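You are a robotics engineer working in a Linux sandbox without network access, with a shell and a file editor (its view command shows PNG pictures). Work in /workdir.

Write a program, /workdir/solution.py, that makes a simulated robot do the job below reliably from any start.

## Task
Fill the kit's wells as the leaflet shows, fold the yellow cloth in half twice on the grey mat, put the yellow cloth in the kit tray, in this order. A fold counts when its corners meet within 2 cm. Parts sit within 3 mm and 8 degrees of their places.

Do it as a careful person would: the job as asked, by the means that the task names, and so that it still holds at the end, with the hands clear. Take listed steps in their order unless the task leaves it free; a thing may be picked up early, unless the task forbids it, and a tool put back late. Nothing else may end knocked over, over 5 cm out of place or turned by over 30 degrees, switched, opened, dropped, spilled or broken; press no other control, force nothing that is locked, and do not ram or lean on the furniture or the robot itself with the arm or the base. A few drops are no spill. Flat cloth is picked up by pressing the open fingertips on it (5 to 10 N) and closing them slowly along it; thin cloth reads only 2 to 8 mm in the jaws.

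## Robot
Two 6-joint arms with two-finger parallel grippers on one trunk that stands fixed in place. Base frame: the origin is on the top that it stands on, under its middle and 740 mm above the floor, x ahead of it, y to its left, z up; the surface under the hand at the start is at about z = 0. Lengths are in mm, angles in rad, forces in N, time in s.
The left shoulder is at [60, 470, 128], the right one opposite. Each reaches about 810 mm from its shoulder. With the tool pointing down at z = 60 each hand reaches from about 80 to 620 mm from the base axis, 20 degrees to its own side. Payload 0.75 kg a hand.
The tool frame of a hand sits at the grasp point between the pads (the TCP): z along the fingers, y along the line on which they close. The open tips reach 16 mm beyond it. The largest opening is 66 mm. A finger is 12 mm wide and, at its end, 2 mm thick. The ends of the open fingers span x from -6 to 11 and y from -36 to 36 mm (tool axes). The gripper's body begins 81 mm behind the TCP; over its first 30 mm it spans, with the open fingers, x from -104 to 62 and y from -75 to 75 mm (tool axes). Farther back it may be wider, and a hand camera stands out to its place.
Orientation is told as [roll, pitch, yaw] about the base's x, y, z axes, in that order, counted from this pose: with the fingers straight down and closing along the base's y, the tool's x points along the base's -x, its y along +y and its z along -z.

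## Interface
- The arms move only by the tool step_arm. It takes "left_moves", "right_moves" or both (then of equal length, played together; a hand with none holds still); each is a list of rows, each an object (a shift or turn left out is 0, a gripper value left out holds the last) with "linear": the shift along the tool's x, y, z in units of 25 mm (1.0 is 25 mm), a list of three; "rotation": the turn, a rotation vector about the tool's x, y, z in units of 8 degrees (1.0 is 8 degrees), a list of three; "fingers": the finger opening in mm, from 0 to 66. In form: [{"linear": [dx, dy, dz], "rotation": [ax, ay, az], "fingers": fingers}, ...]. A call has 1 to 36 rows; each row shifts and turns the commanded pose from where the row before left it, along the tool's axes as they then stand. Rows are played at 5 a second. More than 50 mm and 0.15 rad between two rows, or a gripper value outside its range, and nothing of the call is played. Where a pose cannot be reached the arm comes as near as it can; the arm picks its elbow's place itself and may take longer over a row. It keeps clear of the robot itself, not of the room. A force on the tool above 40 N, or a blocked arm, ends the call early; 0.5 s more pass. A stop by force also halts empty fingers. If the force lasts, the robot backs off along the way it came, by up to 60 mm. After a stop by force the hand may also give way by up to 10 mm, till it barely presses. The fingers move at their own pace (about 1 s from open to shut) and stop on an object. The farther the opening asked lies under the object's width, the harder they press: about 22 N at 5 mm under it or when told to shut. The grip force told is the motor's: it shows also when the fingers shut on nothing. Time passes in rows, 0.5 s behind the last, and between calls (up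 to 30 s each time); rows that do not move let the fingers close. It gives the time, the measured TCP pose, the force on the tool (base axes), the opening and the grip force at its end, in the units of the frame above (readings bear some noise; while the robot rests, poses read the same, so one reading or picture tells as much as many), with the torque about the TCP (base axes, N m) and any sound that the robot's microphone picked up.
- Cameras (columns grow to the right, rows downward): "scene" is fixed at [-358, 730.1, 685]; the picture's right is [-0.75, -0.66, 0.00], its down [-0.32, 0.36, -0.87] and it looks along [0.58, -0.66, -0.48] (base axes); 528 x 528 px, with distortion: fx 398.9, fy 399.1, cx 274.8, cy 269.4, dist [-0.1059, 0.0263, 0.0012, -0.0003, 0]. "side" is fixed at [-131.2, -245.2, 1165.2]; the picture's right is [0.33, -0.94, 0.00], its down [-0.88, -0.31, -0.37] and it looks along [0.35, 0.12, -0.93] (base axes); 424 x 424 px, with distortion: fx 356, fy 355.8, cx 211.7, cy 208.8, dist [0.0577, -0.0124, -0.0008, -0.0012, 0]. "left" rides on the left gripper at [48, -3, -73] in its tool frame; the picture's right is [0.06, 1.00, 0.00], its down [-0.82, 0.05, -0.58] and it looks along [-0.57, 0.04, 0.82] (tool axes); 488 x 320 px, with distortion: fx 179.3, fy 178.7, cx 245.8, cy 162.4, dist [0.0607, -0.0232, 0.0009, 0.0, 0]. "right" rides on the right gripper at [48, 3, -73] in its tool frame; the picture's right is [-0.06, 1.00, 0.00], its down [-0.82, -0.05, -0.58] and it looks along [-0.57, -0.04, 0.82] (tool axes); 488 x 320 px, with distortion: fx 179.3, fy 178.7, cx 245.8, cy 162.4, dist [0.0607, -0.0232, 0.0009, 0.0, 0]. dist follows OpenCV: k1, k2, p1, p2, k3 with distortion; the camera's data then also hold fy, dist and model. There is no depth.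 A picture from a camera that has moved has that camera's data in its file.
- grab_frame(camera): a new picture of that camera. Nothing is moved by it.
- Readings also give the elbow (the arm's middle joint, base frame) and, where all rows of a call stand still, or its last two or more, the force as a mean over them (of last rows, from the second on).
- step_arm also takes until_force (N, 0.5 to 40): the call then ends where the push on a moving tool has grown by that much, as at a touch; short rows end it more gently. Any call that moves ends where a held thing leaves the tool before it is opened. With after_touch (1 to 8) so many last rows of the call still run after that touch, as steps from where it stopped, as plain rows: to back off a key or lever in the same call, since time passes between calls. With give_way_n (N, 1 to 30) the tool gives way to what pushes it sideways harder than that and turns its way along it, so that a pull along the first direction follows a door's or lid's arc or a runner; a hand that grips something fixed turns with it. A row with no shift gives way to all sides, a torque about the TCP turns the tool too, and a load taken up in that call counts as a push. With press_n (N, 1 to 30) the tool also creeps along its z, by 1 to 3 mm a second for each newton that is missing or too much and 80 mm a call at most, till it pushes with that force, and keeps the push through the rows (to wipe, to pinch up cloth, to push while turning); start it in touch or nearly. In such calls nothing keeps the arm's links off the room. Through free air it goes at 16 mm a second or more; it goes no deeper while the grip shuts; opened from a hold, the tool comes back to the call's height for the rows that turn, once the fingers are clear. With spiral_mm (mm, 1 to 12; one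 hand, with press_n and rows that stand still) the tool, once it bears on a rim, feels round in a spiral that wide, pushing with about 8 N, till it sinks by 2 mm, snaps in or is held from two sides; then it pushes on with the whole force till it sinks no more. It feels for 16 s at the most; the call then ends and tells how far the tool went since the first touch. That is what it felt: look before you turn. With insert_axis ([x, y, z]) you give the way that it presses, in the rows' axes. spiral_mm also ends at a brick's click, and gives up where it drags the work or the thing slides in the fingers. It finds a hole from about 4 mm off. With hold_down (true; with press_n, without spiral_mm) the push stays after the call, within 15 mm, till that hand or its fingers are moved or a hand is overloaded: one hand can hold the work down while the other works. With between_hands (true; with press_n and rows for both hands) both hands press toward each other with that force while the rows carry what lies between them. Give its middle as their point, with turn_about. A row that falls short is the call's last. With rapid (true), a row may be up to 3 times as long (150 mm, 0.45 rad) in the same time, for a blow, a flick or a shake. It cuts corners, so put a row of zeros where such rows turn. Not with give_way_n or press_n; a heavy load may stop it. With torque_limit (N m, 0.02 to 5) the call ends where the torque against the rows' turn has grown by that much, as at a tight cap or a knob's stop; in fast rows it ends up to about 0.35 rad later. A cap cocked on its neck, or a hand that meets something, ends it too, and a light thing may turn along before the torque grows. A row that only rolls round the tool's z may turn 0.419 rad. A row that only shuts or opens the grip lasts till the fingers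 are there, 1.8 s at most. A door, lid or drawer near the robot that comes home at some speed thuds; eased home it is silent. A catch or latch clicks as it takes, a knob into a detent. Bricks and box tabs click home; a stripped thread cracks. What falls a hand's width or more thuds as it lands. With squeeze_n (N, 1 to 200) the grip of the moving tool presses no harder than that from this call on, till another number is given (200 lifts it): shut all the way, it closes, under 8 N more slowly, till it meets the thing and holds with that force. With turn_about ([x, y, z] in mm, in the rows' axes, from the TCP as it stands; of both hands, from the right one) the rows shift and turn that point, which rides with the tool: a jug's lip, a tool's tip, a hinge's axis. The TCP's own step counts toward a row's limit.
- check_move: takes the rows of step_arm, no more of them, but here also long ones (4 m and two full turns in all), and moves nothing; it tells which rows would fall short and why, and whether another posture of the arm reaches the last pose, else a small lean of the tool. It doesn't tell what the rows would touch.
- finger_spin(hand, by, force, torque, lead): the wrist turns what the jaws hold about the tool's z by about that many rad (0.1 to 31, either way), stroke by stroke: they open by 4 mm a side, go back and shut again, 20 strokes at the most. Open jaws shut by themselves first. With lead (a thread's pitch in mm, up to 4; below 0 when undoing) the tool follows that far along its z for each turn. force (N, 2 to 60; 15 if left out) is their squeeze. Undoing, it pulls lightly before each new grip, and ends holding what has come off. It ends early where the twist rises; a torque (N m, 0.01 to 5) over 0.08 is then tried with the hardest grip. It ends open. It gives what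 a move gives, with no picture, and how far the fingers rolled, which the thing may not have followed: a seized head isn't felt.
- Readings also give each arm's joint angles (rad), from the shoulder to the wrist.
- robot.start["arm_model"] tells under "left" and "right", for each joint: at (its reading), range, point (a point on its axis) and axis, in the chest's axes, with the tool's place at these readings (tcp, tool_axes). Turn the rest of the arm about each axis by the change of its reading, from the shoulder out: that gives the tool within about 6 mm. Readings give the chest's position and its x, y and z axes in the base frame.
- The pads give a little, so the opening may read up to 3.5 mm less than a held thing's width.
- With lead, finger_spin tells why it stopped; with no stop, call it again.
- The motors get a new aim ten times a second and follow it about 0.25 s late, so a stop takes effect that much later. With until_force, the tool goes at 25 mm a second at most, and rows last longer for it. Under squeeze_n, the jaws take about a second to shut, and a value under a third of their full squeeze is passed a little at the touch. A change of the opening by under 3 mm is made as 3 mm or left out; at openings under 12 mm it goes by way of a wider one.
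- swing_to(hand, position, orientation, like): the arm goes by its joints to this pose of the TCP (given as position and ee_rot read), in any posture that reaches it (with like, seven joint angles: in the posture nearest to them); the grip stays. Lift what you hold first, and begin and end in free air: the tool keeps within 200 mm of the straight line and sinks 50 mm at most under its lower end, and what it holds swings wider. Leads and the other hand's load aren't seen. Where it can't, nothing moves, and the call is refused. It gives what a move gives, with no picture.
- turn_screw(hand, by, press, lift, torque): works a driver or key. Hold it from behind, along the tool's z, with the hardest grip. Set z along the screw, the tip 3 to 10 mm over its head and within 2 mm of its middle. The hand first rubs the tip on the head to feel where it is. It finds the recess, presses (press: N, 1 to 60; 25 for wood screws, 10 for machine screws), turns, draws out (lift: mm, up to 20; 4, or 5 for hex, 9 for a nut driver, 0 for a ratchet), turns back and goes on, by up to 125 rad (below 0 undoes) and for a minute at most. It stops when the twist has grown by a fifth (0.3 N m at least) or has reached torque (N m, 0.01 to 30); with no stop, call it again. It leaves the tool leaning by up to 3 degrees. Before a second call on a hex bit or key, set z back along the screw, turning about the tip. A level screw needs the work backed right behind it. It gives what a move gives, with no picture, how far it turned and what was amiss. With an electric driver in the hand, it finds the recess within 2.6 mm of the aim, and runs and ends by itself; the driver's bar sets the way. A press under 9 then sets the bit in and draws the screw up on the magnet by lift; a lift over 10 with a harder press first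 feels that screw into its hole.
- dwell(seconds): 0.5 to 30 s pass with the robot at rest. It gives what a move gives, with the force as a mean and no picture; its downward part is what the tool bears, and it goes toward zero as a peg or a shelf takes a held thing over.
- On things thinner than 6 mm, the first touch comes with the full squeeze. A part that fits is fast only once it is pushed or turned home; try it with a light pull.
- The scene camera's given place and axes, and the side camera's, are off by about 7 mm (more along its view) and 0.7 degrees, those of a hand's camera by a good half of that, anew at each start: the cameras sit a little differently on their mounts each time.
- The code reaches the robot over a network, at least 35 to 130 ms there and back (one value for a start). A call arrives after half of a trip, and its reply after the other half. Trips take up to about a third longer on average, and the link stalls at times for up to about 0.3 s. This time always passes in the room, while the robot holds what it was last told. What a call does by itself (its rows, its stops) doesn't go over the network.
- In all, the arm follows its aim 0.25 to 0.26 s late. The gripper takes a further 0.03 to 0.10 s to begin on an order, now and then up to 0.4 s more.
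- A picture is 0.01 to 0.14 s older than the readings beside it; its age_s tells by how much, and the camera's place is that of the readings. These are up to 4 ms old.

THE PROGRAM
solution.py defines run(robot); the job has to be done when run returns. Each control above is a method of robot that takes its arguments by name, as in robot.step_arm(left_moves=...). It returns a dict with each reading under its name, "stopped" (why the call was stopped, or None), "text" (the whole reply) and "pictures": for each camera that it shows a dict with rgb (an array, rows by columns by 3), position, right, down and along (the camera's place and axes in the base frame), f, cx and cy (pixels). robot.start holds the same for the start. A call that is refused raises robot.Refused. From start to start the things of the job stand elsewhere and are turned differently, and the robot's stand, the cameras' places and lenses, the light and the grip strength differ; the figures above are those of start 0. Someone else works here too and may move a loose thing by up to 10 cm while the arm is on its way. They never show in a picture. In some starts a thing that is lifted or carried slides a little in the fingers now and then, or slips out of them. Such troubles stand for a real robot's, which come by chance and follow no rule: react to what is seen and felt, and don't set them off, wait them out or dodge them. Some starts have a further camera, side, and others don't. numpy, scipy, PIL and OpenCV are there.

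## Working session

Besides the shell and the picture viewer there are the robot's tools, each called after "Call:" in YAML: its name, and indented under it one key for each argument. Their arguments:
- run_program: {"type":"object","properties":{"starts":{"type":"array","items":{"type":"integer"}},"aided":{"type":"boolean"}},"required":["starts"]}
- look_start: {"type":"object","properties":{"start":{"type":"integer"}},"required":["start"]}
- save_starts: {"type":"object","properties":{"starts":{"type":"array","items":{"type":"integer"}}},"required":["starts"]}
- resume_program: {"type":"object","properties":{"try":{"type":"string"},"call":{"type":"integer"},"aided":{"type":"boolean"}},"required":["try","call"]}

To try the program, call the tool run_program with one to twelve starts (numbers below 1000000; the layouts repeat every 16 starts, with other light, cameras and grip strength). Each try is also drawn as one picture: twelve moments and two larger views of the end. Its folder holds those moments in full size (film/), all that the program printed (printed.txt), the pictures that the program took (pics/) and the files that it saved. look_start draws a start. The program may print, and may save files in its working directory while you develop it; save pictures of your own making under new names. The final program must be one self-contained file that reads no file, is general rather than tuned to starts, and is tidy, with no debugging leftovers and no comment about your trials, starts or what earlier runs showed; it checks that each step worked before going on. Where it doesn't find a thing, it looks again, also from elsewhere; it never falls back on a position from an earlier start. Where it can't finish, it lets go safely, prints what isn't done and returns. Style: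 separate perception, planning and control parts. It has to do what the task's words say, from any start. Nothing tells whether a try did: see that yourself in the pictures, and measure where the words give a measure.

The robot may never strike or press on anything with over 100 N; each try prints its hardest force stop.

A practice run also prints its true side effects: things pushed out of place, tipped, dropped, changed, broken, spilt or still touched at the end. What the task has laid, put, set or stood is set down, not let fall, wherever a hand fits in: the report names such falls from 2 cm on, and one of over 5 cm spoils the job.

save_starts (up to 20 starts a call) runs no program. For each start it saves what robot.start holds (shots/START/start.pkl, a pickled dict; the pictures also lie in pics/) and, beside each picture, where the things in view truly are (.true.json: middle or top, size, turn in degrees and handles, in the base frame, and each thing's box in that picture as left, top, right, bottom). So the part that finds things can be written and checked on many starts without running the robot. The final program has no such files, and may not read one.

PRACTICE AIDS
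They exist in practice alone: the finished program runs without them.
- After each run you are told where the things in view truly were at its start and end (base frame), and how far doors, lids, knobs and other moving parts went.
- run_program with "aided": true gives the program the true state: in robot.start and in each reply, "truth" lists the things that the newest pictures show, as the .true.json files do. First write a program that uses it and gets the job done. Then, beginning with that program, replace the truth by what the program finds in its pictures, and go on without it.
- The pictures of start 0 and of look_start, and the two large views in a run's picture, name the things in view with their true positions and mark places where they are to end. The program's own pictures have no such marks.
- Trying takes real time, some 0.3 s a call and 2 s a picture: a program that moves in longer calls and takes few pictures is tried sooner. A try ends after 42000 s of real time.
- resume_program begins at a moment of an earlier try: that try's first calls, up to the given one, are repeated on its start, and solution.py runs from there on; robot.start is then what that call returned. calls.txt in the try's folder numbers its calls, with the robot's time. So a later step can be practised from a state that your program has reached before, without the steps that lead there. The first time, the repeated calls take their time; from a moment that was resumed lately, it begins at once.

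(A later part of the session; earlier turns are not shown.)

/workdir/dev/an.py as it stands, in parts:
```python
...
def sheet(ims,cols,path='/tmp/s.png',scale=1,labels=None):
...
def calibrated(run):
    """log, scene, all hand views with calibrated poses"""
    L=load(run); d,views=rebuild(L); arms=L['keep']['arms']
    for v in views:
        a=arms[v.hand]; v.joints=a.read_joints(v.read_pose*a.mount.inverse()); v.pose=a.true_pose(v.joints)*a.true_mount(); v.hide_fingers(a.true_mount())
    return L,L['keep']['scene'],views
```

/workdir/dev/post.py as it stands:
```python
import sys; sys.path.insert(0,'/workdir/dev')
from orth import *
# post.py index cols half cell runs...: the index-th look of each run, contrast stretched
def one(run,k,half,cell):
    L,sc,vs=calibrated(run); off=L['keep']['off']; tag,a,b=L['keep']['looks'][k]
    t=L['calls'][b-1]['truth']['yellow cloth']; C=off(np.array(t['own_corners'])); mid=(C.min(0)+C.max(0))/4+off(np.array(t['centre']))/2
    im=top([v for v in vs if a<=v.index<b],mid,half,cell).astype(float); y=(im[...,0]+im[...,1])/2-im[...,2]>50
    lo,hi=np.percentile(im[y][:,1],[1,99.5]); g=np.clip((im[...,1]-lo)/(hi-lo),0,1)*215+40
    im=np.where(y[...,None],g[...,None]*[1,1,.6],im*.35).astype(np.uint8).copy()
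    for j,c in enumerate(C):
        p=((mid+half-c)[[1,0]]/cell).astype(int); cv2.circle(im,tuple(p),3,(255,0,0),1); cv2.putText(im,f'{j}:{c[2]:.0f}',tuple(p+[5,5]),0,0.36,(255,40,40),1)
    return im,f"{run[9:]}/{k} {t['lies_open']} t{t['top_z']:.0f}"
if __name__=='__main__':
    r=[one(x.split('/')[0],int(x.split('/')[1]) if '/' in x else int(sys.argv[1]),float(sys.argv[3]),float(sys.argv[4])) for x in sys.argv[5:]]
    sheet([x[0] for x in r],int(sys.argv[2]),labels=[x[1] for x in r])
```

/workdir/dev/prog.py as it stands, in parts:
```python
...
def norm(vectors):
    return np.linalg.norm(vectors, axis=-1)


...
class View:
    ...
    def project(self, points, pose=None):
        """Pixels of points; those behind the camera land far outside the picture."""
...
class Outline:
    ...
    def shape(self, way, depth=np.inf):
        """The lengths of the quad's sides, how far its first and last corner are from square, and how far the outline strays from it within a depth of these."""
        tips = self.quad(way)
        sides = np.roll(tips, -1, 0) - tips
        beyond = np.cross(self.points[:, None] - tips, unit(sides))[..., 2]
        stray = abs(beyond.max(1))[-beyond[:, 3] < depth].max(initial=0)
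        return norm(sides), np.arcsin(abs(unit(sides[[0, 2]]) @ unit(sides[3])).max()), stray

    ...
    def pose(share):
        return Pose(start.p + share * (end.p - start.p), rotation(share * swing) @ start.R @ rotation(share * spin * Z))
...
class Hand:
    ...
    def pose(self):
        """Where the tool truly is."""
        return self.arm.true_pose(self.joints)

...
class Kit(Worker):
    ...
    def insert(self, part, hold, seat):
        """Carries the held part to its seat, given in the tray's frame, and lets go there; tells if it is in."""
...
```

View /tmp/s.png

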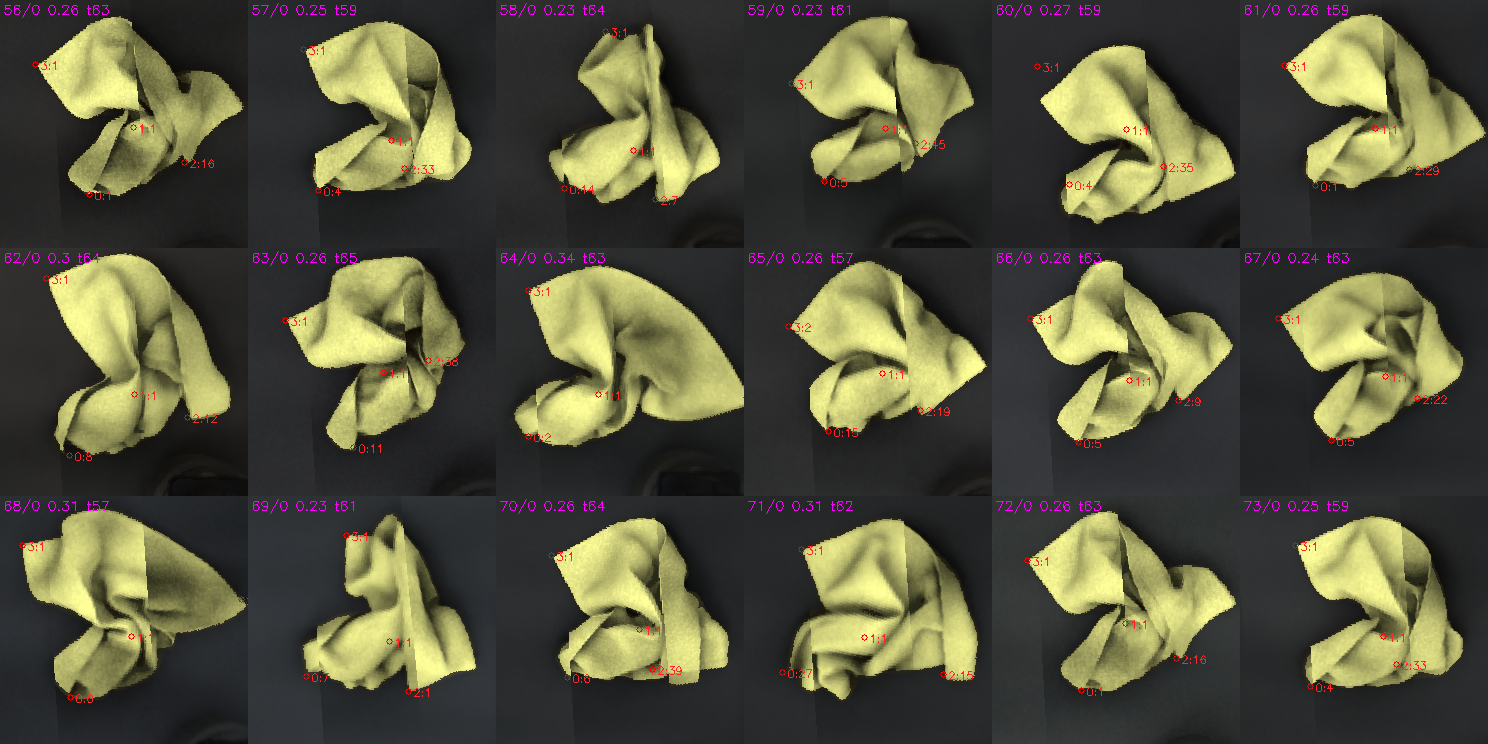

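View /tmp/s1.png

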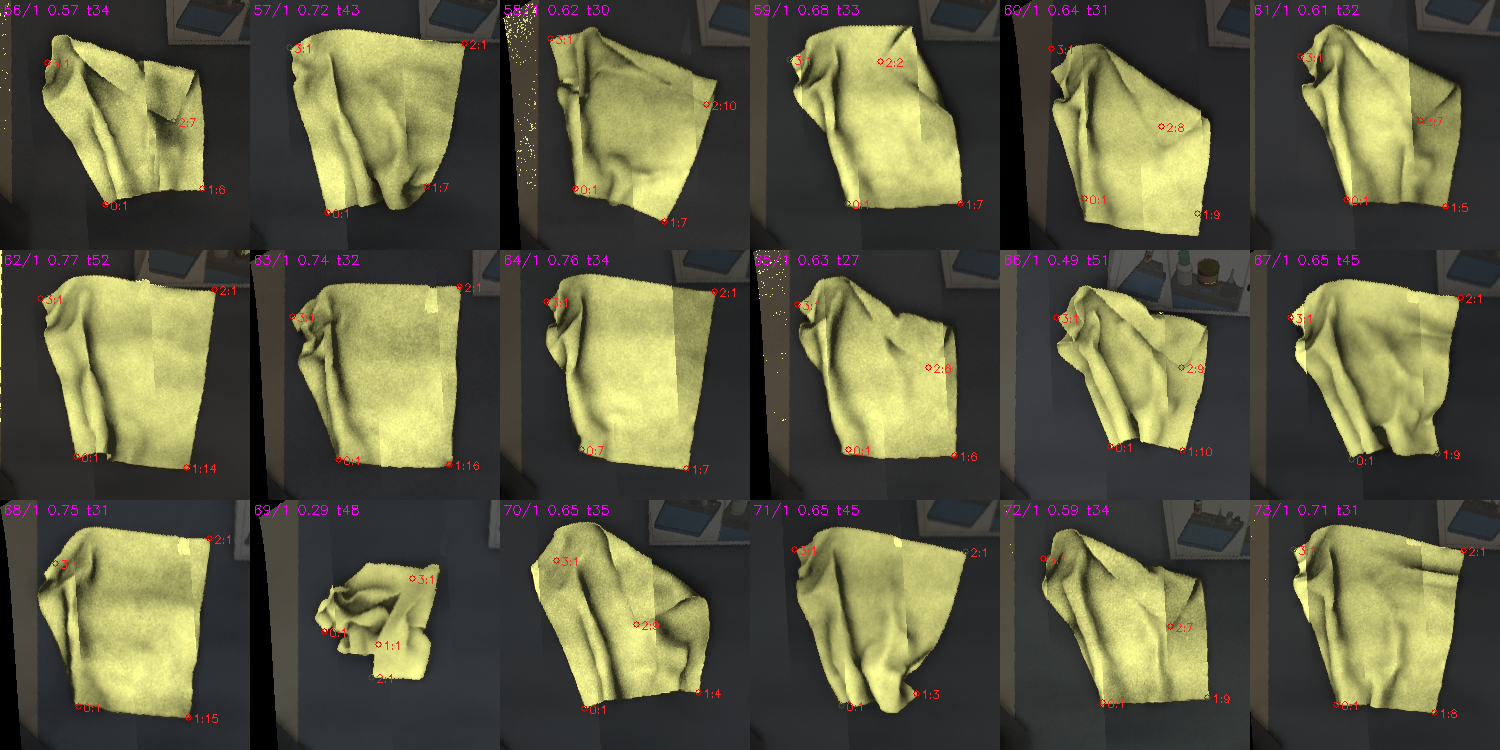

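```bash
cd /workdir && ls runs/024*/log.pkl; python3 dev/post.py 1 5 200 1.35 $(ls runs/024*/log.pkl | cut -d/ -f2); grep -h -n "def drag_stops" -A7 runs/024_start44/prog_used.py; grep -h "DRAG" runs/024*/log.txt | head -20
```

```text
runs/024_start45/log.pkl
runs/024_start46/log.pkl
runs/024_start48/log.pkl
runs/024_start49/log.pkl
runs/024_start50/log.pkl
runs/024_start51/log.pkl
runs/024_start52/log.pkl
runs/024_start54/log.pkl
runs/024_start55/log.pkl
1323:def drag_stops(pinch, goal):
1324-    """Stops that draw the cloth over the table by one corner."""
1325-    back = unit(pinch.point - goal)
1326-    inner = heading(bearing(back) + np.clip(wrap(bearing(pinch.inner) - bearing(back)), -30 * DEG, 30 * DEG))
1327-    return [pinch, Stop(pinch.point - 15 * back + 30 * Z, pinch.inner, 15 * DEG), Stop((pinch.point + goal) / 2 + 30 * Z, inner, 15 * DEG),
1328-            Stop(goal + 25 * back + 25 * Z, inner, 15 * DEG), Stop(goal + P_.height * Z, inner, 15 * DEG)]
1329-
1330-
[124 182s] DRAG left [163.5 209.2   0. ] [390. 335.   0.] c3@45 m0.87
[123 158s] DRAG left [231.9 158.    0. ] [395. 295.   0.] c3@3 m0.84
[116 151s] DRAG left [229.5 149.4   0. ] [395. 295.   0.] c3@4 m0.83
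[117 155s] DRAG left [206.1 193.5   0. ] [405. 355.   0.] c3@3 m0.84
[138 192s] DRAG left [146.9 131.3   0. ] [ 95. -25.   0.] c1@1 m0.72
[112 154s] DRAG left [213.3 156.5   0. ] [400. 325.   0.] c3@2 m0.78
[135 192s] DRAG left [120.7 120.    0. ] [90. 25.  0.] c1@3 m0.82
[216 396s] DRAG left [328.5  62.8   0. ] [400. 325.   0.] c3@14 m0.36
[240 439s] DRAG left [256.  255.4   0. ] [ 90. -25.   0.] c2@58 m0.72
[291 627s] DRAG left [262.7  82.3   0. ] [400. -25.   0.] c3@33 m0.00
[118 160s] DRAG left [199.3 190.    0. ] [405. 355.   0.] c3@4 m0.88
[112 159s] DRAG left [272.6 183.8   0. ] [375. 325.   0.] c3@3 m0.91
[137 186s] DRAG left [281.1 199.7   0. ] [405. 325.   0.] c3@3 m0.88
[160 224s] DRAG left [208.7  95.1   0. ] [230. -25.   0.] c1@3 m0.49
[124 165s] DRAG left [229.6 196.7   0. ] [385. 345.   0.] c3@3 m0.84
[147 234s] DRAG left [128.3 131.8   0. ] [75. -5.  0.] c1@2 m0.69
[127 164s] DRAG left [218.  129.6   0. ] [405. 295.   0.] c0@50 m0.00
[120 164s] DRAG left [273.4 138.2   0. ] [400. 295.   0.] c3@3 m0.85
[172 299s] DRAG left [323.9 107.9   0. ] [400. 295.   0.] c3@49 m0.29
[194 340s] DRAG left [314.9  75.4   0. ] [400. -25.   0.] c1@3 m0.86
```

View /tmp/s.png

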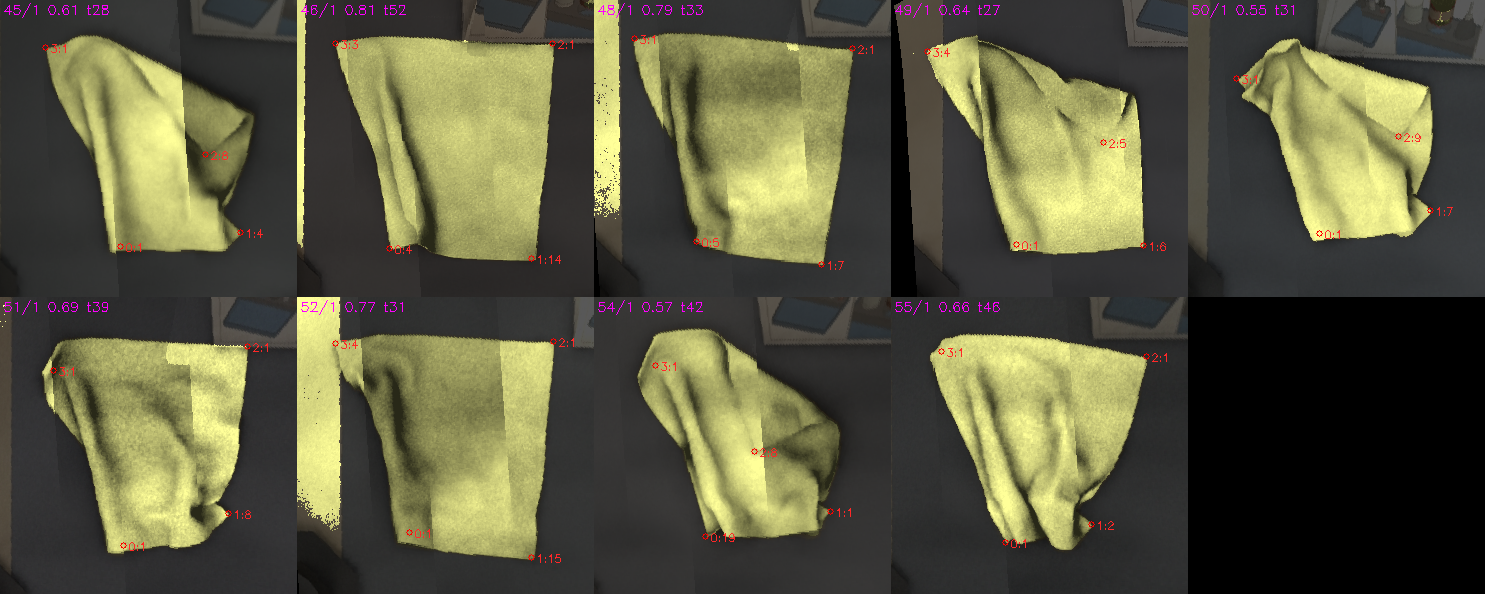

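```bash
cd /workdir && python3 dev/post.py 1 5 190 1.3 025_start59/2 025_start59/3 025_start59/4 025_start64/2 025_start64/3 025_start64/4 032_start65/3 032_start65/4 032_start65/5 025_start62/2 025_start63/2 032_start68/2 032_start73/2 025_start58/3 025_start58/4; grep -h "SLIDE\|slid " runs/025_start{59,62,63,64}/log.txt runs/032_start68/log.txt
```

```text
[140 191s] SLIDE left [172.7  78.8   0. ] [  74.9 -118.3    0. ] c1@3 m0.83
[147 203s] slid [(array([257.5,  29.1,   2.4]), array([-5.1,  8.3,  8.3]))]
[136 178s] SLIDE left [132.2  88.9   0. ] [  11.6 -131.4    0. ] c1@3 m0.77
[143 190s] slid [(array([184.6,  18.3,   2.8]), array([-1.5, 10.6,  7.5]))]
[145 188s] SLIDE left [168.8 128.5   0. ] [  43.6 -133.     0. ] c1@1 m0.60
[152 203s] slid [(array([246.1,  60.2,   1.9]), array([-3.7,  8.3,  6. ]))]
[142 201s] SLIDE left [128.8 125.4   0. ] [  36.  -135.3    0. ] c1@1 m0.85
[149 214s] slid [(array([206.4,  49. ,   2.1]), array([-2. ,  9.7, 11.3]))]
[150 214s] SLIDE left [162.4 148.8   0. ] [  44.1 -132.9    0. ] c1@3 m0.73
[157 230s] slid [(array([244.3,  77.6,   2.1]), array([-2.4,  7.9,  5.9]))]
[231 357s] slid [(array([ 91.3, 156.1,   3.1]), array([ 5. , -2.2,  8.1]))]
```

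View /tmp/s.png

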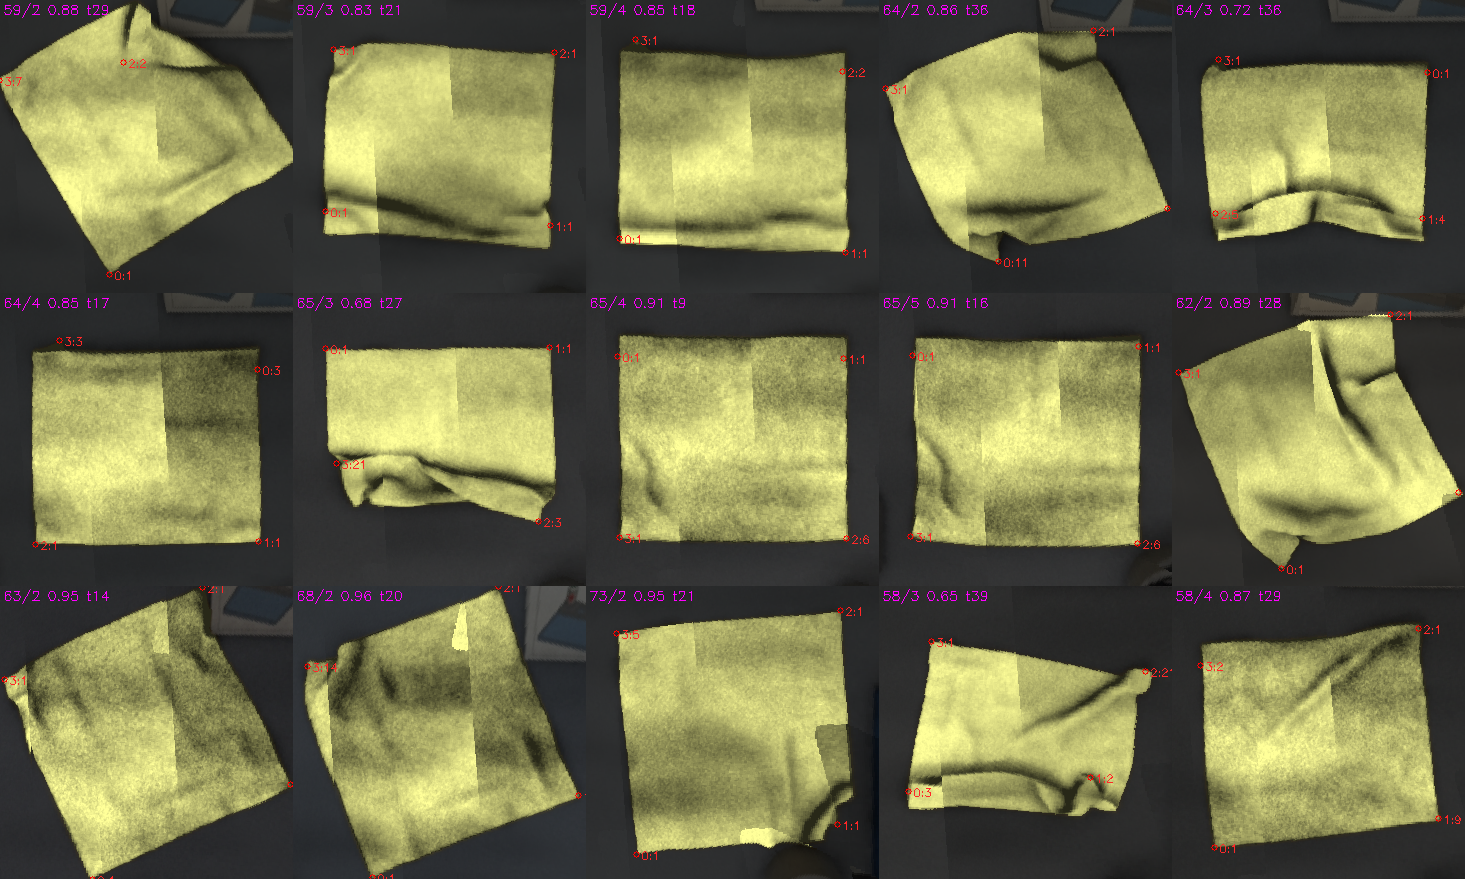

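```bash
cd /workdir && cat dev/an.py | head -40; cat > /tmp/c1.py <<'E'
import sys; sys.path.insert(0,'/workdir/dev')
from orth import *
ims=[];lab=[]
for spec in sys.argv[2:]:
    run,k=spec.split('/'); L,sc,vs=calibrated(run); off=L['keep']['off']; tag,a,b=L['keep']['looks'][int(k)]
    C=off(np.array(L['calls'][b-1]['truth']['yellow cloth']['own_corners'])); c=C[int(sys.argv[1])]
    V=[v for v in vs if a<=v.index<b]
    for v in V:
        px=v.project(c[None])[0]; h,w=v.rgb.shape[:2]
        if 20<px[0]<w-20 and 20<px[1]<h-110:
            im=cv2.getRectSubPix(np.uint8(v.rgb),(44,44),tuple(map(float,px))); ims.append(cv2.resize(im,None,fx=4.2,fy=4.2,interpolation=cv2.INTER_CUBIC)); lab.append(f'{run[9:]}/{k} z{c[2]:.0f} d{norm(v.pose.p-c):.0f}')
sheet(ims,8,labels=lab)
E
python3 /tmp/c1.py 1 025_start63/1 025_start63/2 025_start62/1 025_start62/2 032_start68/1 032_start68/2 032_start68/5 032_start67/5
```

```text
import sys,pickle,glob
sys.path.insert(0,'/workdir/dev')
import numpy as np, cv2
from prog import *
import prog as P
np.set_printoptions(precision=1,suppress=True,linewidth=200)
def load(run): 
    return pickle.load(open(glob.glob(f'/workdir/runs/{run}*/log.pkl')[0] if 'start' not in run else f'/workdir/runs/{run}/log.pkl','rb'))
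def sheet(ims,cols,path='/tmp/s.png',scale=1,labels=None):
    ims=[np.clip(i,0,255).astype(np.uint8) for i in ims]
    ims=[np.dstack([i]*3) if i.ndim==2 else i for i in ims]
    if scale!=1: ims=[cv2.resize(i,None,fx=scale,fy=scale,interpolation=cv2.INTER_CUBIC if scale>1 else cv2.INTER_AREA) for i in ims]
    h=max(i.shape[0] for i in ims); w=max(i.shape[1] for i in ims); rows=-(-len(ims)//cols)
    S=np.zeros((rows*h,cols*w,3),np.uint8)
    for k,i in enumerate(ims):
        i=i.copy()
        if labels: cv2.putText(i,str(labels[k]),(3,14),0,0.45,(255,0,255),1)
        S[k//cols*h:k//cols*h+i.shape[0],k%cols*w:k%cols*w+i.shape[1]]=i
    cv2.imwrite(path,S[...,::-1])
def dots(im,px,col=(255,0,0),s=1,r=1):
    for p in np.reshape(px,(-1,2)):
        if abs(p).max()<5000: cv2.circle(im,tuple(int(round(v*16)) for v in ((p+.5)*s-.5)),int(r*16),col,-1,cv2.LINE_AA,4)
def big(v,s): return cv2.resize(np.clip(v.rgb,0,255).astype(np.uint8),None,fx=s,fy=s,interpolation=cv2.INTER_CUBIC)
def grabs(L,cam=None):
    return [(i,c) for i,c in enumerate(L['calls']) if c['name']=='grab_frame' and (cam is None or c['kw']['camera']==cam)]
def rebuild(L,upto=None):
    """driver + hand views from a log"""
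    class R: start=L['calls'][0]['reply']
    d=Driver(R()); views=[]; mounts={'left':[],'right':[]}
    for i,c in enumerate(L['calls'][:upto]):
        if c['name']=='grab_frame':
            cam=c['kw']['camera']; v=View(c['reply']['pictures'][cam]); v.index=i; v.truth=c['truth']
            if cam in d.hands:
                h=d.hands[cam]; v.hand=cam; v.gap=h.gap; mounts[cam].append(h.read.inverse()*v.read_pose); views.append(v)
        elif 'left_position' in c['reply']: d.take(c['reply'])
    for n,a in d.arms.items():
        if mounts[n]: a.mount=Pose(np.mean([m.p for m in mounts[n]],0),Rotation.from_matrix([m.R for m in mounts[n]]).mean().as_matrix())
    for v in views: a=d.arms[v.hand]; v.joints=a.read_joints(v.read_pose*a.mount.inverse())
    return d,views
def calibrated(run):
```

View /tmp/s.png

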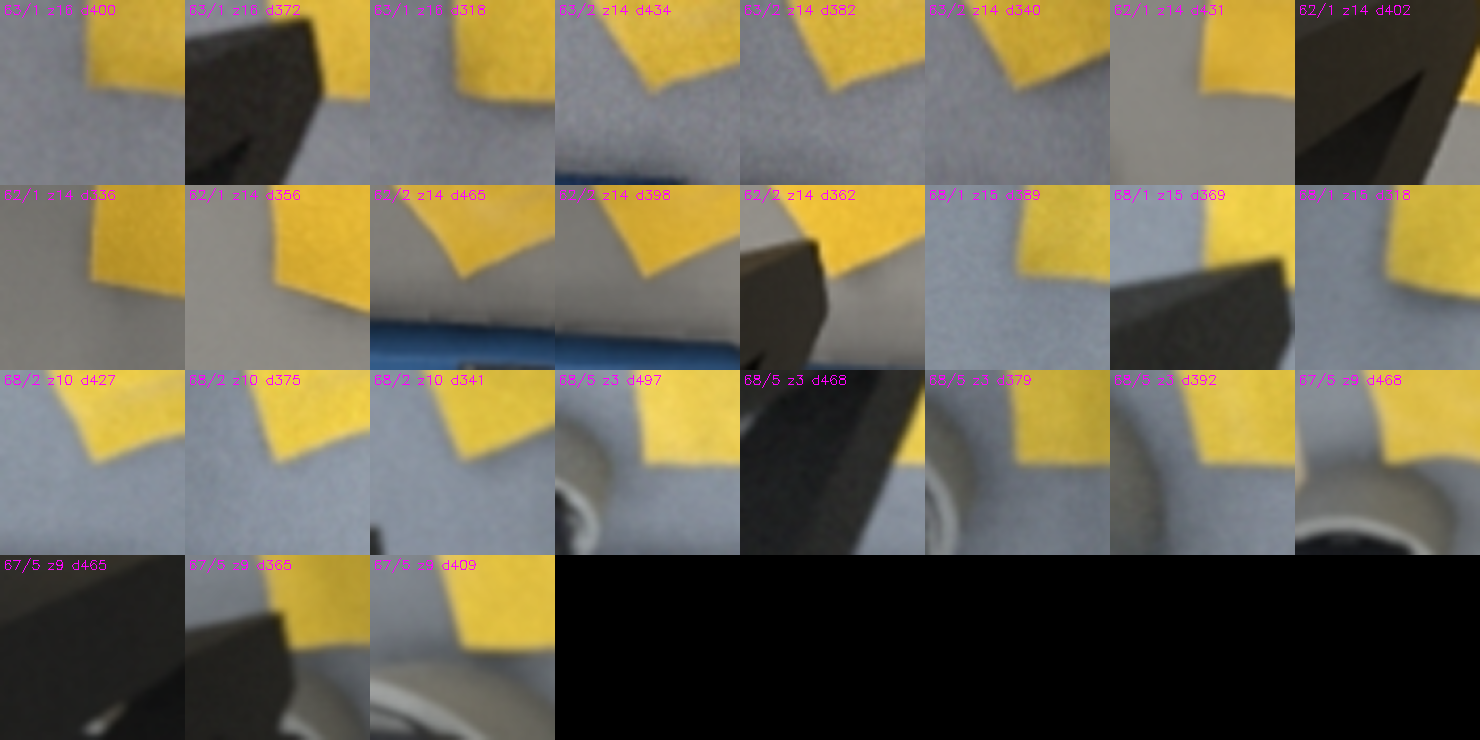

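```bash
cd /workdir && for s in 67 68 73; do echo == $s; grep -A40 "FLAT" runs/032_start$s/log.txt | grep -v "bare\|LOOK\|touch" | cut -c1-260 | head -24; done; for s in 62 63 57; do echo == $s; grep -A40 "RESULT1" runs/025_start$s/log.txt | grep -v "bare\|LOOK\|touch" | cut -c1-260 | head -9; done
```

```text
== 67
[231 330s] FLAT
[242 354s] pinched r [-0.1 -1.4  1.8] 5N gap 2.6 l [-0.6  1.1  3.7] 10N gap 4.2
[243 354s] fold1 pinch [[25, 347, 1], [24, 53, 9], [280, 43, 1], [282, 336, 1]] [[154, 320, 4], [150, 71, 3]] [4.2, 2.6]
[245 358s] fold1 hang [[185, 315, 21], [13, 82, 22], [25, 67, 17], [186, 306, 30]] [[182, 290, 156], [32, 91, 149]] [2.2, 2.6]
[248 363s] landed {'right': (array([ 0.8, -0.6, -0.9]), 2.9), 'left': (array([ 0.9, -0.9,  0.3]), 2.2)}
[249 363s] fold1 land [[235, 281, 7], [60, 46, 12], [59, 36, 6], [236, 272, 4]] [[325, 180, 7], [176, -17, 6]] [2.2, 2.9]
[261 376s] RESULT1 pairs [8, 10, 287, 292, 295, 300] C [[-135, 138, 7], [-109, -153, 12], [-105, -161, 6], [-130, 133, 4]] sides [145.6, 293.3, 147.3, 300.9] 1.6 4.4 quad [[-112, -161], [33, -146], [11, 147], [-136, 139]]
[261 376s] PLAN (-62, {'left': (array([139.3,  91.4,   9. ]), array([   0.,    0., -100.]), array([   0.,    0., -100.])), 'right': (array([224.7,  24.6,   9. ]), array([-40.,  25., -88.]), array([-37.,  29., -88.]))})
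[274 404s] pinched l [0.6 0.7 4.2] 8N gap 5.1 r [1.2 0.5 2. ] 7N gap 7.0
[275 404s] fold2 pinch [[211, 252, 7], [85, 38, 11], [82, 24, 6], [212, 247, 5]] [[163, 142, 5], [254, 83, 5]] [5.1, 7.0]
[277 407s] fold2 hang [[238, 255, 37], [215, 212, 20], [221, 216, 2], [246, 248, 34]] [[244, 227, 151], [328, 159, 146]] [4.5, 6.6]
[280 412s] landed {'left': (array([-0.6,  0.2, -0.2]), 5.3), 'right': (array([-0.8, -1.1,  0.3]), 7.4)}
[281 412s] fold2 land [[194, 195, 15], [197, 178, 1], [217, 211, 1], [198, 191, 11]] [[139, 92, 9], [224, 24, 9]] [5.3, 7.4]
[293 428s] RESULT2 pairs [6, 16, 21, 31, 33, 39] C [[-104, -66, 15], [-93, -54, 1], [-131, -55, 1], [-102, -62, 11]] sides [172.1, 148.0, 149.0, 152.9] 6.1 9.9 quad [[-134, -63], [37, -77], [42, 71], [-107, 87]]
[293 428s] PLAN (-24, {'right': (array([  91.2, -287.2,   14. ]), array([   4.,    5., -100.]), array([-12.,   0., -99.]))})
[302 443s] pinched r [ 0.4  0.8 -0.1] 4N gap 3.5
[303 443s] stow pinch [[173, 182, 16], [194, 170, 1], [216, 201, 1], [194, 181, 15]] [[294, 405, 209], [176, 54, 3]] [65.4, 3.5]
[305 446s] stow hang [[64, 1, 10], [91, -1, 1], [100, 35, 1], [85, 7, 13]] [[294, 405, 209], [106, -108, 54]] [65.4, 3.4]
[307 450s] landed {'right': (array([-1. ,  0.2,  0.4]), 3.4)}
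[308 450s] stow land [[-6, -197, 11], [10, -161, 5], [17, -144, 5], [16, -177, 16]] [[293, 406, 209], [90, -287, 14]] [65.4, 3.4]
[319 461s] RESULT3 pairs [19, 21, 32, 35, 41, 60] C [[-97, -88, 10], [-132, -68, 5], [-150, -60, 5], [-117, -64, 18]] sides [183.1, 153.0, 149.5, 148.0] 0.7 16.5 quad [[-153, -66], [29, -86], [12, 66], [-137, 81]]
[319 461s] real 2383
== 68
[240 368s] FLAT
[254 391s] STOP stopped in row 2 (left hand): the held thing left the tool; the commanded pose is now the measured one
[255 398s] pinched r [-0.6  0.3  0.3] 4N gap 2.7 l [-0.9 -1.   2.5] 8N gap 3.7
[256 398s] fold1 pinch [[89, 314, 2], [86, 15, 4], [349, 17, 3], [338, 312, 10]] [[209, 287, 3], [216, 39, 1]] [3.7, 2.7]
[258 402s] fold1 hang [[200, 318, 39], [25, 80, 16], [22, 70, 11], [202, 300, 20]] [[183, 291, 153], [35, 87, 145]] [2.4, 2.7]
[259 406s] landed {'right': (array([-1.2,  0.3, -0.3]), 2.4), 'left': (array([-1. , -0.3, -0.2]), 2.0)}
[260 406s] fold1 land [[252, 277, 7], [57, 51, 8], [53, 40, 2], [231, 277, 1]] [[324, 181, 7], [174, -17, 7]] [2.0, 2.4]
[272 423s] RESULT1 pairs [13, 21, 286, 296, 298, 309] C [[-117, 157, 7], [-134, -141, 9], [-132, -152, 2], [-133, 144, 1]] sides [147.9, 290.9, 145.9, 310.6] 5.8 12.8 quad [[-134, -152], [14, -146], [9, 145], [-136, 159]]
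[272 423s] PLAN (-61, {'left': (array([139.2,  91.4,   9. ]), array([   0.,    0., -100.]), array([   0.,    0., -100.])), 'right': (array([224.8,  24.6,   9. ]), array([-37.,  29., -88.]), array([-37.,  29., -88.]))})
[285 453s] pinched l [0.1 0.1 3.5] 10N gap 5.4 r [0.8 0.9 1. ] 6N gap 3.7
[286 453s] fold2 pinch [[232, 260, 8], [68, 67, 8], [62, 54, 2], [219, 262, 1]] [[162, 160, 3], [245, 90, 4]] [5.4, 3.7]
[288 456s] fold2 hang [[250, 246, 32], [226, 218, 14], [221, 214, 1], [240, 242, 27]] [[244, 228, 148], [327, 161, 150]] [4.8, 3.1]
[291 463s] landed {'left': (array([ 1. , -1.3,  1.4]), 4.8), 'right': (array([0.4, 2.2, 5. ]), 3.4)}
[292 463s] fold2 land [[204, 194, 13], [206, 193, 1], [222, 212, 1], [200, 196, 4]] [[140, 90, 10], [225, 27, 14]] [4.8, 3.4]
[304 481s] RESULT2 pairs [8, 8, 13, 23, 28, 30] C [[-104, -61, 12], [-107, -56, 1], [-131, -54, 1], [-104, -62, 4]] sides [171.1, 145.0, 150.2, 149.9] 5.2 6.8 quad [[-133, -57], [37, -76], [45, 69], [-103, 90]]
[304 481s] PLAN (-18, {'right': (array([  96. , -283.8,   14. ]), array([   5.,    5., -100.]), array([   0.,    0., -100.]))})
[312 496s] pinched r [ 0.9 -1.3 -0.7] 2N gap 3.7
[313 496s] stow pinch [[199, 183, 12], [204, 183, 1], [220, 201, 1], [197, 184, 4]] [[296, 400, 210], [175, 53, 2]] [66.0, 3.7]
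[315 499s] stow hang [[91, 14, 11], [96, 18, 1], [105, 40, 1], [89, 16, 4]] [[296, 400, 210], [112, -103, 54]] [66.0, 3.4]
[317 503s] landed {'right': (array([-0.4, -0.3,  0.3]), 3.4)}
[318 503s] stow land [[28, -168, 16], [31, -156, 5], [33, -136, 5], [27, -167, 7]] [[296, 400, 210], [96, -284, 14]] [66.0, 3.4]
[329 514s] RESULT3 pairs [11, 20, 26, 31, 37, 56] C [[-102, -70, 13], [-134, -51, 5], [-153, -47, 5], [-124, -55, 8]] sides [183.8, 145.1, 148.3, 159.2] 6.6 13.1 quad [[-156, -61], [28, -71], [18, 73], [-129, 95]]
[329 514s] real 2455
== 73
[265 401s] FLAT
[278 430s] pinched r [ 0.7 -0.5  1. ] 7N gap 2.3 l [ 0.2 -1.   2.6] 12N gap 5.1
[279 430s] fold1 pinch [[68, 302, 1], [88, 10, 4], [346, 21, 4], [320, 308, 11]] [[197, 286, 3], [213, 34, 1]] [5.1, 2.3]
[281 435s] fold1 hang [[182, 318, 19], [10, 85, 24], [22, 71, 13], [197, 298, 25]] [[182, 289, 154], [33, 87, 146]] [2.3, 2.3]
[284 440s] landed {'right': (array([0.4, 0.7, 0. ]), 2.3), 'left': (array([-0. ,  1.1, -0.1]), 2.3)}
[285 440s] fold1 land [[233, 280, 10], [60, 43, 6], [57, 41, 3], [237, 276, 1]] [[325, 183, 7], [175, -18, 7]] [2.3, 2.3]
[297 455s] RESULT1 pairs [5, 11, 292, 292, 296, 296] C [[-135, 147, 10], [-125, -145, 6], [-127, -149, 3], [-128, 147, 1]] sides [147.7, 295.0, 147.5, 298.4] 1.0 4.3 quad [[-130, -151], [18, -147], [12, 148], [-135, 148]]
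[297 455s] PLAN (-71, {'right': (array([225.2,  24.3,   9. ]), array([-38.,  28., -88.]), array([-19.,  15., -97.])), 'left': (array([138.8,  91.7,   9. ]), array([ 10.,  -7., -99.]), array([ 28., -22., -93.]))})
[309 480s] pinched r [1.3 1.6 1.5] 8N gap 8.5 l [1.6 0.5 3.3] 10N gap 9.9
[310 480s] fold2 pinch [[220, 260, 10], [72, 58, 6], [67, 57, 3], [227, 260, 1]] [[162, 152, 4], [248, 87, 4]] [9.9, 8.5]
[312 484s] fold2 hang [[245, 250, 28], [238, 226, 19], [245, 195, 1], [329, 199, 1]] [[246, 229, 150], [326, 163, 152]] [9.4, 3.0]
[315 490s] landed {'right': (array([-0.8,  3. ,  4.8]), 2.8), 'left': (array([0.4, 0.1, 0.1]), 9.4)}
[316 490s] fold2 land [[204, 197, 1], [217, 186, 1], [260, 163, 1], [314, 166, 1]] [[139, 92, 9], [224, 27, 14]] [9.4, 2.8]
[328 506s] RESULT2 pairs [15, 48, 56, 62, 100, 113] C [[-109, -57, 1], [-107, -43, 1], [-112, 5, 1], [-146, 49, 1]] sides [143.7, 134.9, 169.8, 191.8] 26.1 38.3 quad [[-104, -56], [38, -72], [47, 63], [-107, 136]]
[328 506s] HANG [203.3 175.5   0. ] c0@4 m0.86 True
[335 519s] pinched l [ 0.1 -1.4  4.5] 7N gap 2.3
[337 523s] open hang [[-19, -21, 234], [-69, 5, 1], [-34, -39, 1], [60, 5, 13]] [[-21, -22, 239], [0, -503, 207]] [2.3, 66.0]
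[338 527s] landed {'left': (array([-0.7, -0.7, -0.7]), 2.3)}
[348 538s] DRAG left [238.   46.1   0. ] [235. -25.   0.] c2@90 m0.74
[355 550s] STOP stopped in row 3 (left hand): the held thing left the tool; the commanded pose is now the measured one
[356 553s] pinched l [-0.2  0.7  3.4] 10N gap 2.5
[358 554s] open hang [[107, 32, 4], [-116, -107, 3], [-71, -143, 1], [58, -121, 1]] [[-22, -199, 35], [0, -504, 207]] [2.3, 66.0]
[360 557s] landed {'left': (array([-0.6, -0. ,  0.4]), 2.1)}
[370 570s] DRAG left [362.8 194.8   0. ] [410. 295.   0.] c0@3 m0.62
== 62
[241 350s] RESULT1 [4, 4]
[241 350s] FOLD [205.  85.   0.] -65 {'right': array([-12.,  -0., -99.]), 'left': array([-47.,  -0., -88.])}
[241 350s] press2 8 hands 2
[241 350s] FOLD [205.  85.   0.] -65 {'right': array([-12.,  -0., -99.]), 'left': array([-47.,  -0., -88.])}
[252 380s] pinched r [-0.3 -0.8  1.9] 10N gap 7.6 l [ 1.4 -0.5  3. ] 10N gap 3.8
[254 380s] fold2 pinch [[131, 204, 3], [129, -48, 2], [134, -55, 4], [129, 207, 2]] [[258, 76, 6], [147, 74, 2]] [3.8, 7.6]
[257 383s] fold2 hang [[137, -60, 13], [135, -86, 15], [143, -90, 2], [143, -62, 8]] [[257, -82, 146], [148, -84, 143]] [3.6, 3.9]
[260 389s] landed {'right': (array([1.1, 1.3, 1.2]), 5.2), 'left': (array([-0.6,  0.4,  0.8]), 4.5)}
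[262 389s] fold2 land [[128, -29, 1], [138, -46, 8], [140, -52, 6], [132, -44, 1]] [[259, 85, 10], [151, 86, 10]] [4.5, 5.2]
== 63
[250 368s] RESULT1 [7, 7]
[250 368s] FOLD [205.  85.   0.] -57 {'right': array([-12.,  -0., -99.]), 'left': array([-47.,  -1., -88.])}
[250 368s] press2 13 hands 2
[250 368s] FOLD [205.  85.   0.] -57 {'right': array([-12.,  -0., -99.]), 'left': array([-47.,  -1., -88.])}
[264 396s] pinched r [ 0.3 -0.9  3.2] 13N gap 2.4 l [ 1.1 -0.7  2.7] 13N gap 3.0
[264 396s] MISSED
[275 413s] press2 15 hands 2
[275 413s] FOLD [205.  85.   0.] -56 {'right': array([-12.,  -1., -99.]), 'left': array([-47.,  -2., -88.])}
[286 440s] pinched r [-1.2  0.3  2.9] 13N gap 7.8 l [ 1.6 -0.1  2.3] 12N gap 3.6
== 57
[222 344s] RESULT1 [6, 12]
[222 344s] FOLD [205.  85.   0.] -63 {'right': array([   0.,    0., -100.]), 'left': array([-36.,  -0., -93.])}
[222 344s] press2 13 hands 2
[222 344s] FOLD [205.  85.   0.] -63 {'right': array([   0.,    0., -100.]), 'left': array([-36.,  -0., -93.])}
[236 372s] STOP stopped in row 3 (right hand): the held thing left the tool; the commanded pose is now the measured one
[237 379s] pinched r [-1.2 -1.1  1.6] 10N gap 4.9 l [ 1.7 -0.4  2.3] 9N gap 3.8
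[239 379s] fold2 pinch [[136, 218, 4], [130, -41, 12], [140, -61, 5], [141, 220, 2]] [[259, 77, 5], [148, 77, 2]] [3.8, 4.9]
[242 383s] fold2 hang [[135, -46, 14], [131, -89, 26], [181, -24, 1], [178, -20, 1]] [[258, -81, 146], [151, -83, 144]] [3.5, 2.3]
[245 390s] landed {'right': (array([0.4, 1.1, 1.3]), 2.6), 'left': (array([-0.9, -0.4, -0.2]), 4.3)}
```

```bash
cd /workdir && cat runs/030_start62/log.txt | grep -v "bare\|touch" | cut -c1-230 | head -70; ls exps dev
```

```text
[5 353s] corners [[134.3 224.7   3. ]
 [132.7 -68.3   3. ]
 [136.7 -70.4   3. ]
 [132.3 227.7   2. ]]
[5 353s] order: right bottom, right top, left bottom, left top [2 1 3 0]
[12 369s] pinched l [ 1.2 -0.1  2.6] 6N gap 2.5
[22 386s] RES 44 2 72 pinch ([3, 14, 6, 15], [1, 4, 2, 2]) lift ([3, 24, 4, 20], [1, -1, 2, -3]) left over ([8, 25, -7, 11], [1, -5, -2, -11])
[29 394s] STOP stopped in row 3 (left hand): the held thing left the tool; the commanded pose is now the measured one
[30 400s] pinched l [-0.1 -0.6  2.7] 6N gap 4.9
[40 411s] RES 44 6 72 pinch ([14, 14, 16, 16], [2, 1, -1, -3]) lift ([23, 24, 29, 28], [-1, 0, -5, -6]) left over ([31, 46, 13, 30], [3, -1, -10, -20])
[47 425s] pinched l [-0.2  0.7  2.7] 11N gap 5.0
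[57 435s] RES 62 2 72 pinch ([15, 8, 26, 23], [10, 8, 2, 1]) lift ([24, 17, 33, 27], [2, 3, 3, 3]) left over ([22, 26, 15, 21], [1, 3, -12, -18])
[64 444s] pinched l [-0.2  0.1  2.5] 12N gap 9.0
[74 454s] RES 62 6 72 pinch ([19, 19, 18, 18], [4, 4, 3, 3]) lift ([20, 25, 16, 17], [4, 1, 2, 3]) left over ([17, 24, 5, 11], [4, 5, -12, -17])
[81 463s] pinched l [-0.3  0.   2.6] 8N gap 8.5
[91 489s] RES 44 0 72 pinch ([6, 10, 6, 14], [1, 5, 4, 1]) lift ([6, 17, 6, 16], [0, -2, 3, -1]) left over ([11, 27, -5, 12], [2, 1, -12, -21])
[98 500s] pinched l [0.3 0.9 2.5] 12N gap 2.2
[108 510s] RES 44 12 72 pinch ([13, 13, 23, 19], [-4, -2, -10, -6]) lift ([19, 20, 29, 25], [-4, -2, -11, -8]) left over ([7, 18, 37, 36], [0, 2, -13, -16])
[115 518s] pinched l [-0.3  0.2  3.1] 6N gap 2.4
[125 529s] RES 30 3 72 pinch ([2, 4, 0, 0], [0, 2, 0, 0]) lift ([7, 10, 2, 0], [-3, -1, -1, -1]) left over ([-10, 1, 49, 45], [-3, -2, -9, -12])
[132 538s] pinched l [-1.3  2.5  3.1] 8N gap 3.6
[142 565s] RES 44 3 120 pinch ([2, 1, 0, 1], [19, 19, 0, 3]) lift ([4, 3, 3, 3], [33, 31, 3, 6]) left over ([-11, -1, 49, 45], [24, 25, -9, -9])
[149 574s] pinched l [-0.8  0.2  2.8] 8N gap 3.4
[159 585s] RES 44 3 25 pinch ([16, 20, 19, 18], [-14, -13, -8, -9]) lift ([26, 31, 22, 21], [-22, -20, -12, -13]) left over ([-21, -12, 35, 31], [28, 29, -10, -11])
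[166 599s] pinched l [-1.1 -0.6  2.8] 8N gap 4.3
[176 610s] RES 62 3 100 pinch ([9, 9, 2, 4], [22, 20, 8, 10]) lift ([17, 18, 5, 6], [24, 22, 9, 10]) left over ([-21, -9, 33, 30], [35, 36, -18, -17])
[185 619s] SLIDE 3 40 [-1. -0.  0.] ([-1, -4, -5, -5], [-9, -9, -5, -5])
[194 629s] SLIDE 8 40 [-1. -0.  0.] ([1, 0, -2, -4], [-14, -14, -6, -6])
[203 644s] SLIDE 3 72 [-0.  1. -0.] ([8, 8, -10, -11], [-7, -6, -5, -6])
[211 651s] LOOK heap 4 [[101, 215, 2], [140, -72, 3], [142, -82, 3], [99, 212, 2]] [4, 10, 287, 290, 298, 300] 0.49 19.0 | seen 46 [138, 274, 151, 303] 7 14 MB 203
[211 651s] real 2308
dev:
__pycache__
an.py
ana.py
bench.py
build.py
calall.py
calls.py
cl.py
dry.py
e2.py
ed.py
errfit.py
f2.py
fingerfit.py
fr.py
harness.py
lib.py
logs.sh
mock.py
moved.py
offs.py
opts.py
orth.py
outl.py
pinches.py
plans.py
post.py
proffit.py
prog.py
ridge.py
scenes.pkl
scn.py
show.py
snaps.py
stiff.py
story.py
trayba.py
trayfit.py
zoom.py

exps:
019_bench.py
021.py
024.py
025.py
028.py
029.py
031.py
032.py
```

```bash
cd /workdir && cat runs/031_start62/log.txt | grep -v "bare\|touch" | cut -c1-230 | head -30; cat exps/030*.py; ls -d runs/020*; grep -h "fold2\|RESULT\|pinch" runs/020*/log.txt | cut -c1-200 | head -40
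```

```text
[12 358s] LOOK heap 4 [[134, 225, 3], [133, -68, 3], [137, -70, 3], [132, 228, 2]] [4, 4, 293, 295, 296, 298] 0.52 12.0 | seen 48 [147, 296, 148, 296] 0 4 MB 160
[12 358s] PLAN (-6, {'left': (array([205.,  35.,   9.]), array([   0.,    0., -100.]), array([   0.,    0., -100.]))})
[19 371s] pinched l [ 0.2 -0.1  2.8] 10N gap 9.7
[20 371s] fold2 pinch [[131, 198, 3], [137, -48, 4], [139, -51, 3], [133, 208, 2]] [[202, 85, 3], [258, -335, 211]] [9.7, 65.7]
[22 375s] fold2 hang [[153, 224, 33], [149, 211, 16], [135, 220, 16], [177, 229, 17]] [[204, 223, 157], [258, -335, 211]] [9.4, 65.7]
[25 380s] landed {'left': (array([-0.9, -1.4,  0.1]), 9.5)}
[26 380s] fold2 land [[158, 163, 5], [137, 166, 1], [131, 171, 3], [173, 173, 6]] [[204, 34, 9], [258, -335, 211]] [9.5, 65.7]
[37 390s] LOOK fold2 4 [[149, 100, 7], [132, 106, 1], [127, 111, 3], [163, 112, 7]] [7, 18, 19, 24, 32, 36] 0.29 20.0 | seen 26 [147, 155, 167, 151] 4 16 MB 167
[37 390s] RESULT2 [7, 18, 19, 24, 32, 36] [[6, -7, 7], [-11, -2, 1], [-16, 3, 3], [20, 5, 7]] flat 36
[37 390s] PLAN (-42, {'right': (array([  88.2, -282.2,   14. ]), array([ 36.,  12., -93.]), array([   0.,    0., -100.]))})
[45 404s] pinched r [0.2 1.  0.4] 4N gap 4.3
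[46 404s] stow pinch [[142, 90, 7], [128, 111, 1], [123, 116, 2], [157, 115, 8]] [[296, 403, 214], [210, -9, 8]] [65.9, 4.3]
[48 409s] stow hang [[54, -67, 52], [36, -115, 9], [15, -103, 12], [57, -91, 31]] [[296, 404, 214], [92, -97, 156]] [65.9, 4.1]
[50 413s] landed {'right': (array([ 0.1,  0.8, -0.3]), 4.5)}
[51 413s] stow land [[3, -195, 5], [39, -153, 5], [18, -141, 5], [12, -170, 9]] [[296, 404, 214], [88, -281, 14]] [65.9, 4.5]
[62 424s] LOOK stow 4 [[-1, -205, 5], [39, -153, 5], [18, -142, 5], [12, -173, 10]] [24, 32, 33, 35, 65, 66] 0.29 26.0 | seen 27 [159, 166, 137, 170] 11 11 MB 171
[62 424s] RESULT3 [24, 32, 33, 35, 65, 66] [[-18, -37, 5], [22, 15, 5], [1, 26, 5], [-5, -5, 10]] flat 66
[62 424s] real 456
runs/020_start20
[22 390s] pinched right 1.5 [-0.5  8.   1.3] [-0.3  1.3 10.2] 2.4
[25 396s] pinched left 3.5 [ 2.8 -3.2  3.4] [-4.   2.9 10.7] 2.2
[27 396s] fold1 pinch [[356, 339, 3], [102, 313, 9], [125, 17, 1], [381, 50, 1]] [[233, 299, 3], [254, 55, 1]] [2.2, 2.4]
[44 421s] RESULT1 [11, 16, 286, 287, 296, 297]
[44 421s] fold2 {'right': -16, 'left': -32} {'right': [-12, 0, -99], 'left': [-36, 0, -93]}
[53 446s] pinched right 3.2 [-1.9  7.   2.1] [ 1.2  0.3 10. ] 5.1
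[55 453s] pinched left 3.6 [ 0.1 -0.5  3.5] [ 3.3 -1.5 10.7] 3.0
[57 453s] fold2 pinch [[140, 216, 1], [136, 216, 12], [121, -46, 4], [135, -40, 9]] [[262, 79, 3], [145, 85, 2]] [3.0, 5.1]
[60 456s] fold2 hang [[141, 90, 7], [134, 109, 14], [134, 66, 5], [148, 68, 12]] [[261, 79, 145], [146, 79, 139]] [3.0, 5.1]
[63 461s] fold2 land [[138, -40, 3], [125, -22, 1], [133, -51, 10], [154, -40, 15]] [[262, 84, 6], [147, 84, 7]] [3.0, 5.1]
[74 478s] LOOK fold2 4 [[134, -25, 1], [122, -10, 1], [126, -29, 11], [149, -21, 15]] [13, 19, 21, 22, 25, 32] 0.25 29.0 | seen 24 [141, 145, 146, 140] 6
[74 478s] RESULT2 [13, 19, 21, 22, 25, 32]
[82 496s] pinched right 4.1 [ -1.8 -13.9   3.4] [ 2.4 11.7  8.3] 4.6
[83 496s] stow pinch [[120, -14, 1], [110, 3, 1], [101, 1, 1], [133, -15, 14]] [[296, 403, 213], [198, 86, 3]] [65.9, 4.6]
[97 517s] RESULT3 [13, 36, 36, 50, 67, 70] [[-88, -82, 20], [-83, -50, 5], [-129, -31, 5], [-82, -76, 30]]cat: 'exps/030*.py': No such file or directory
```

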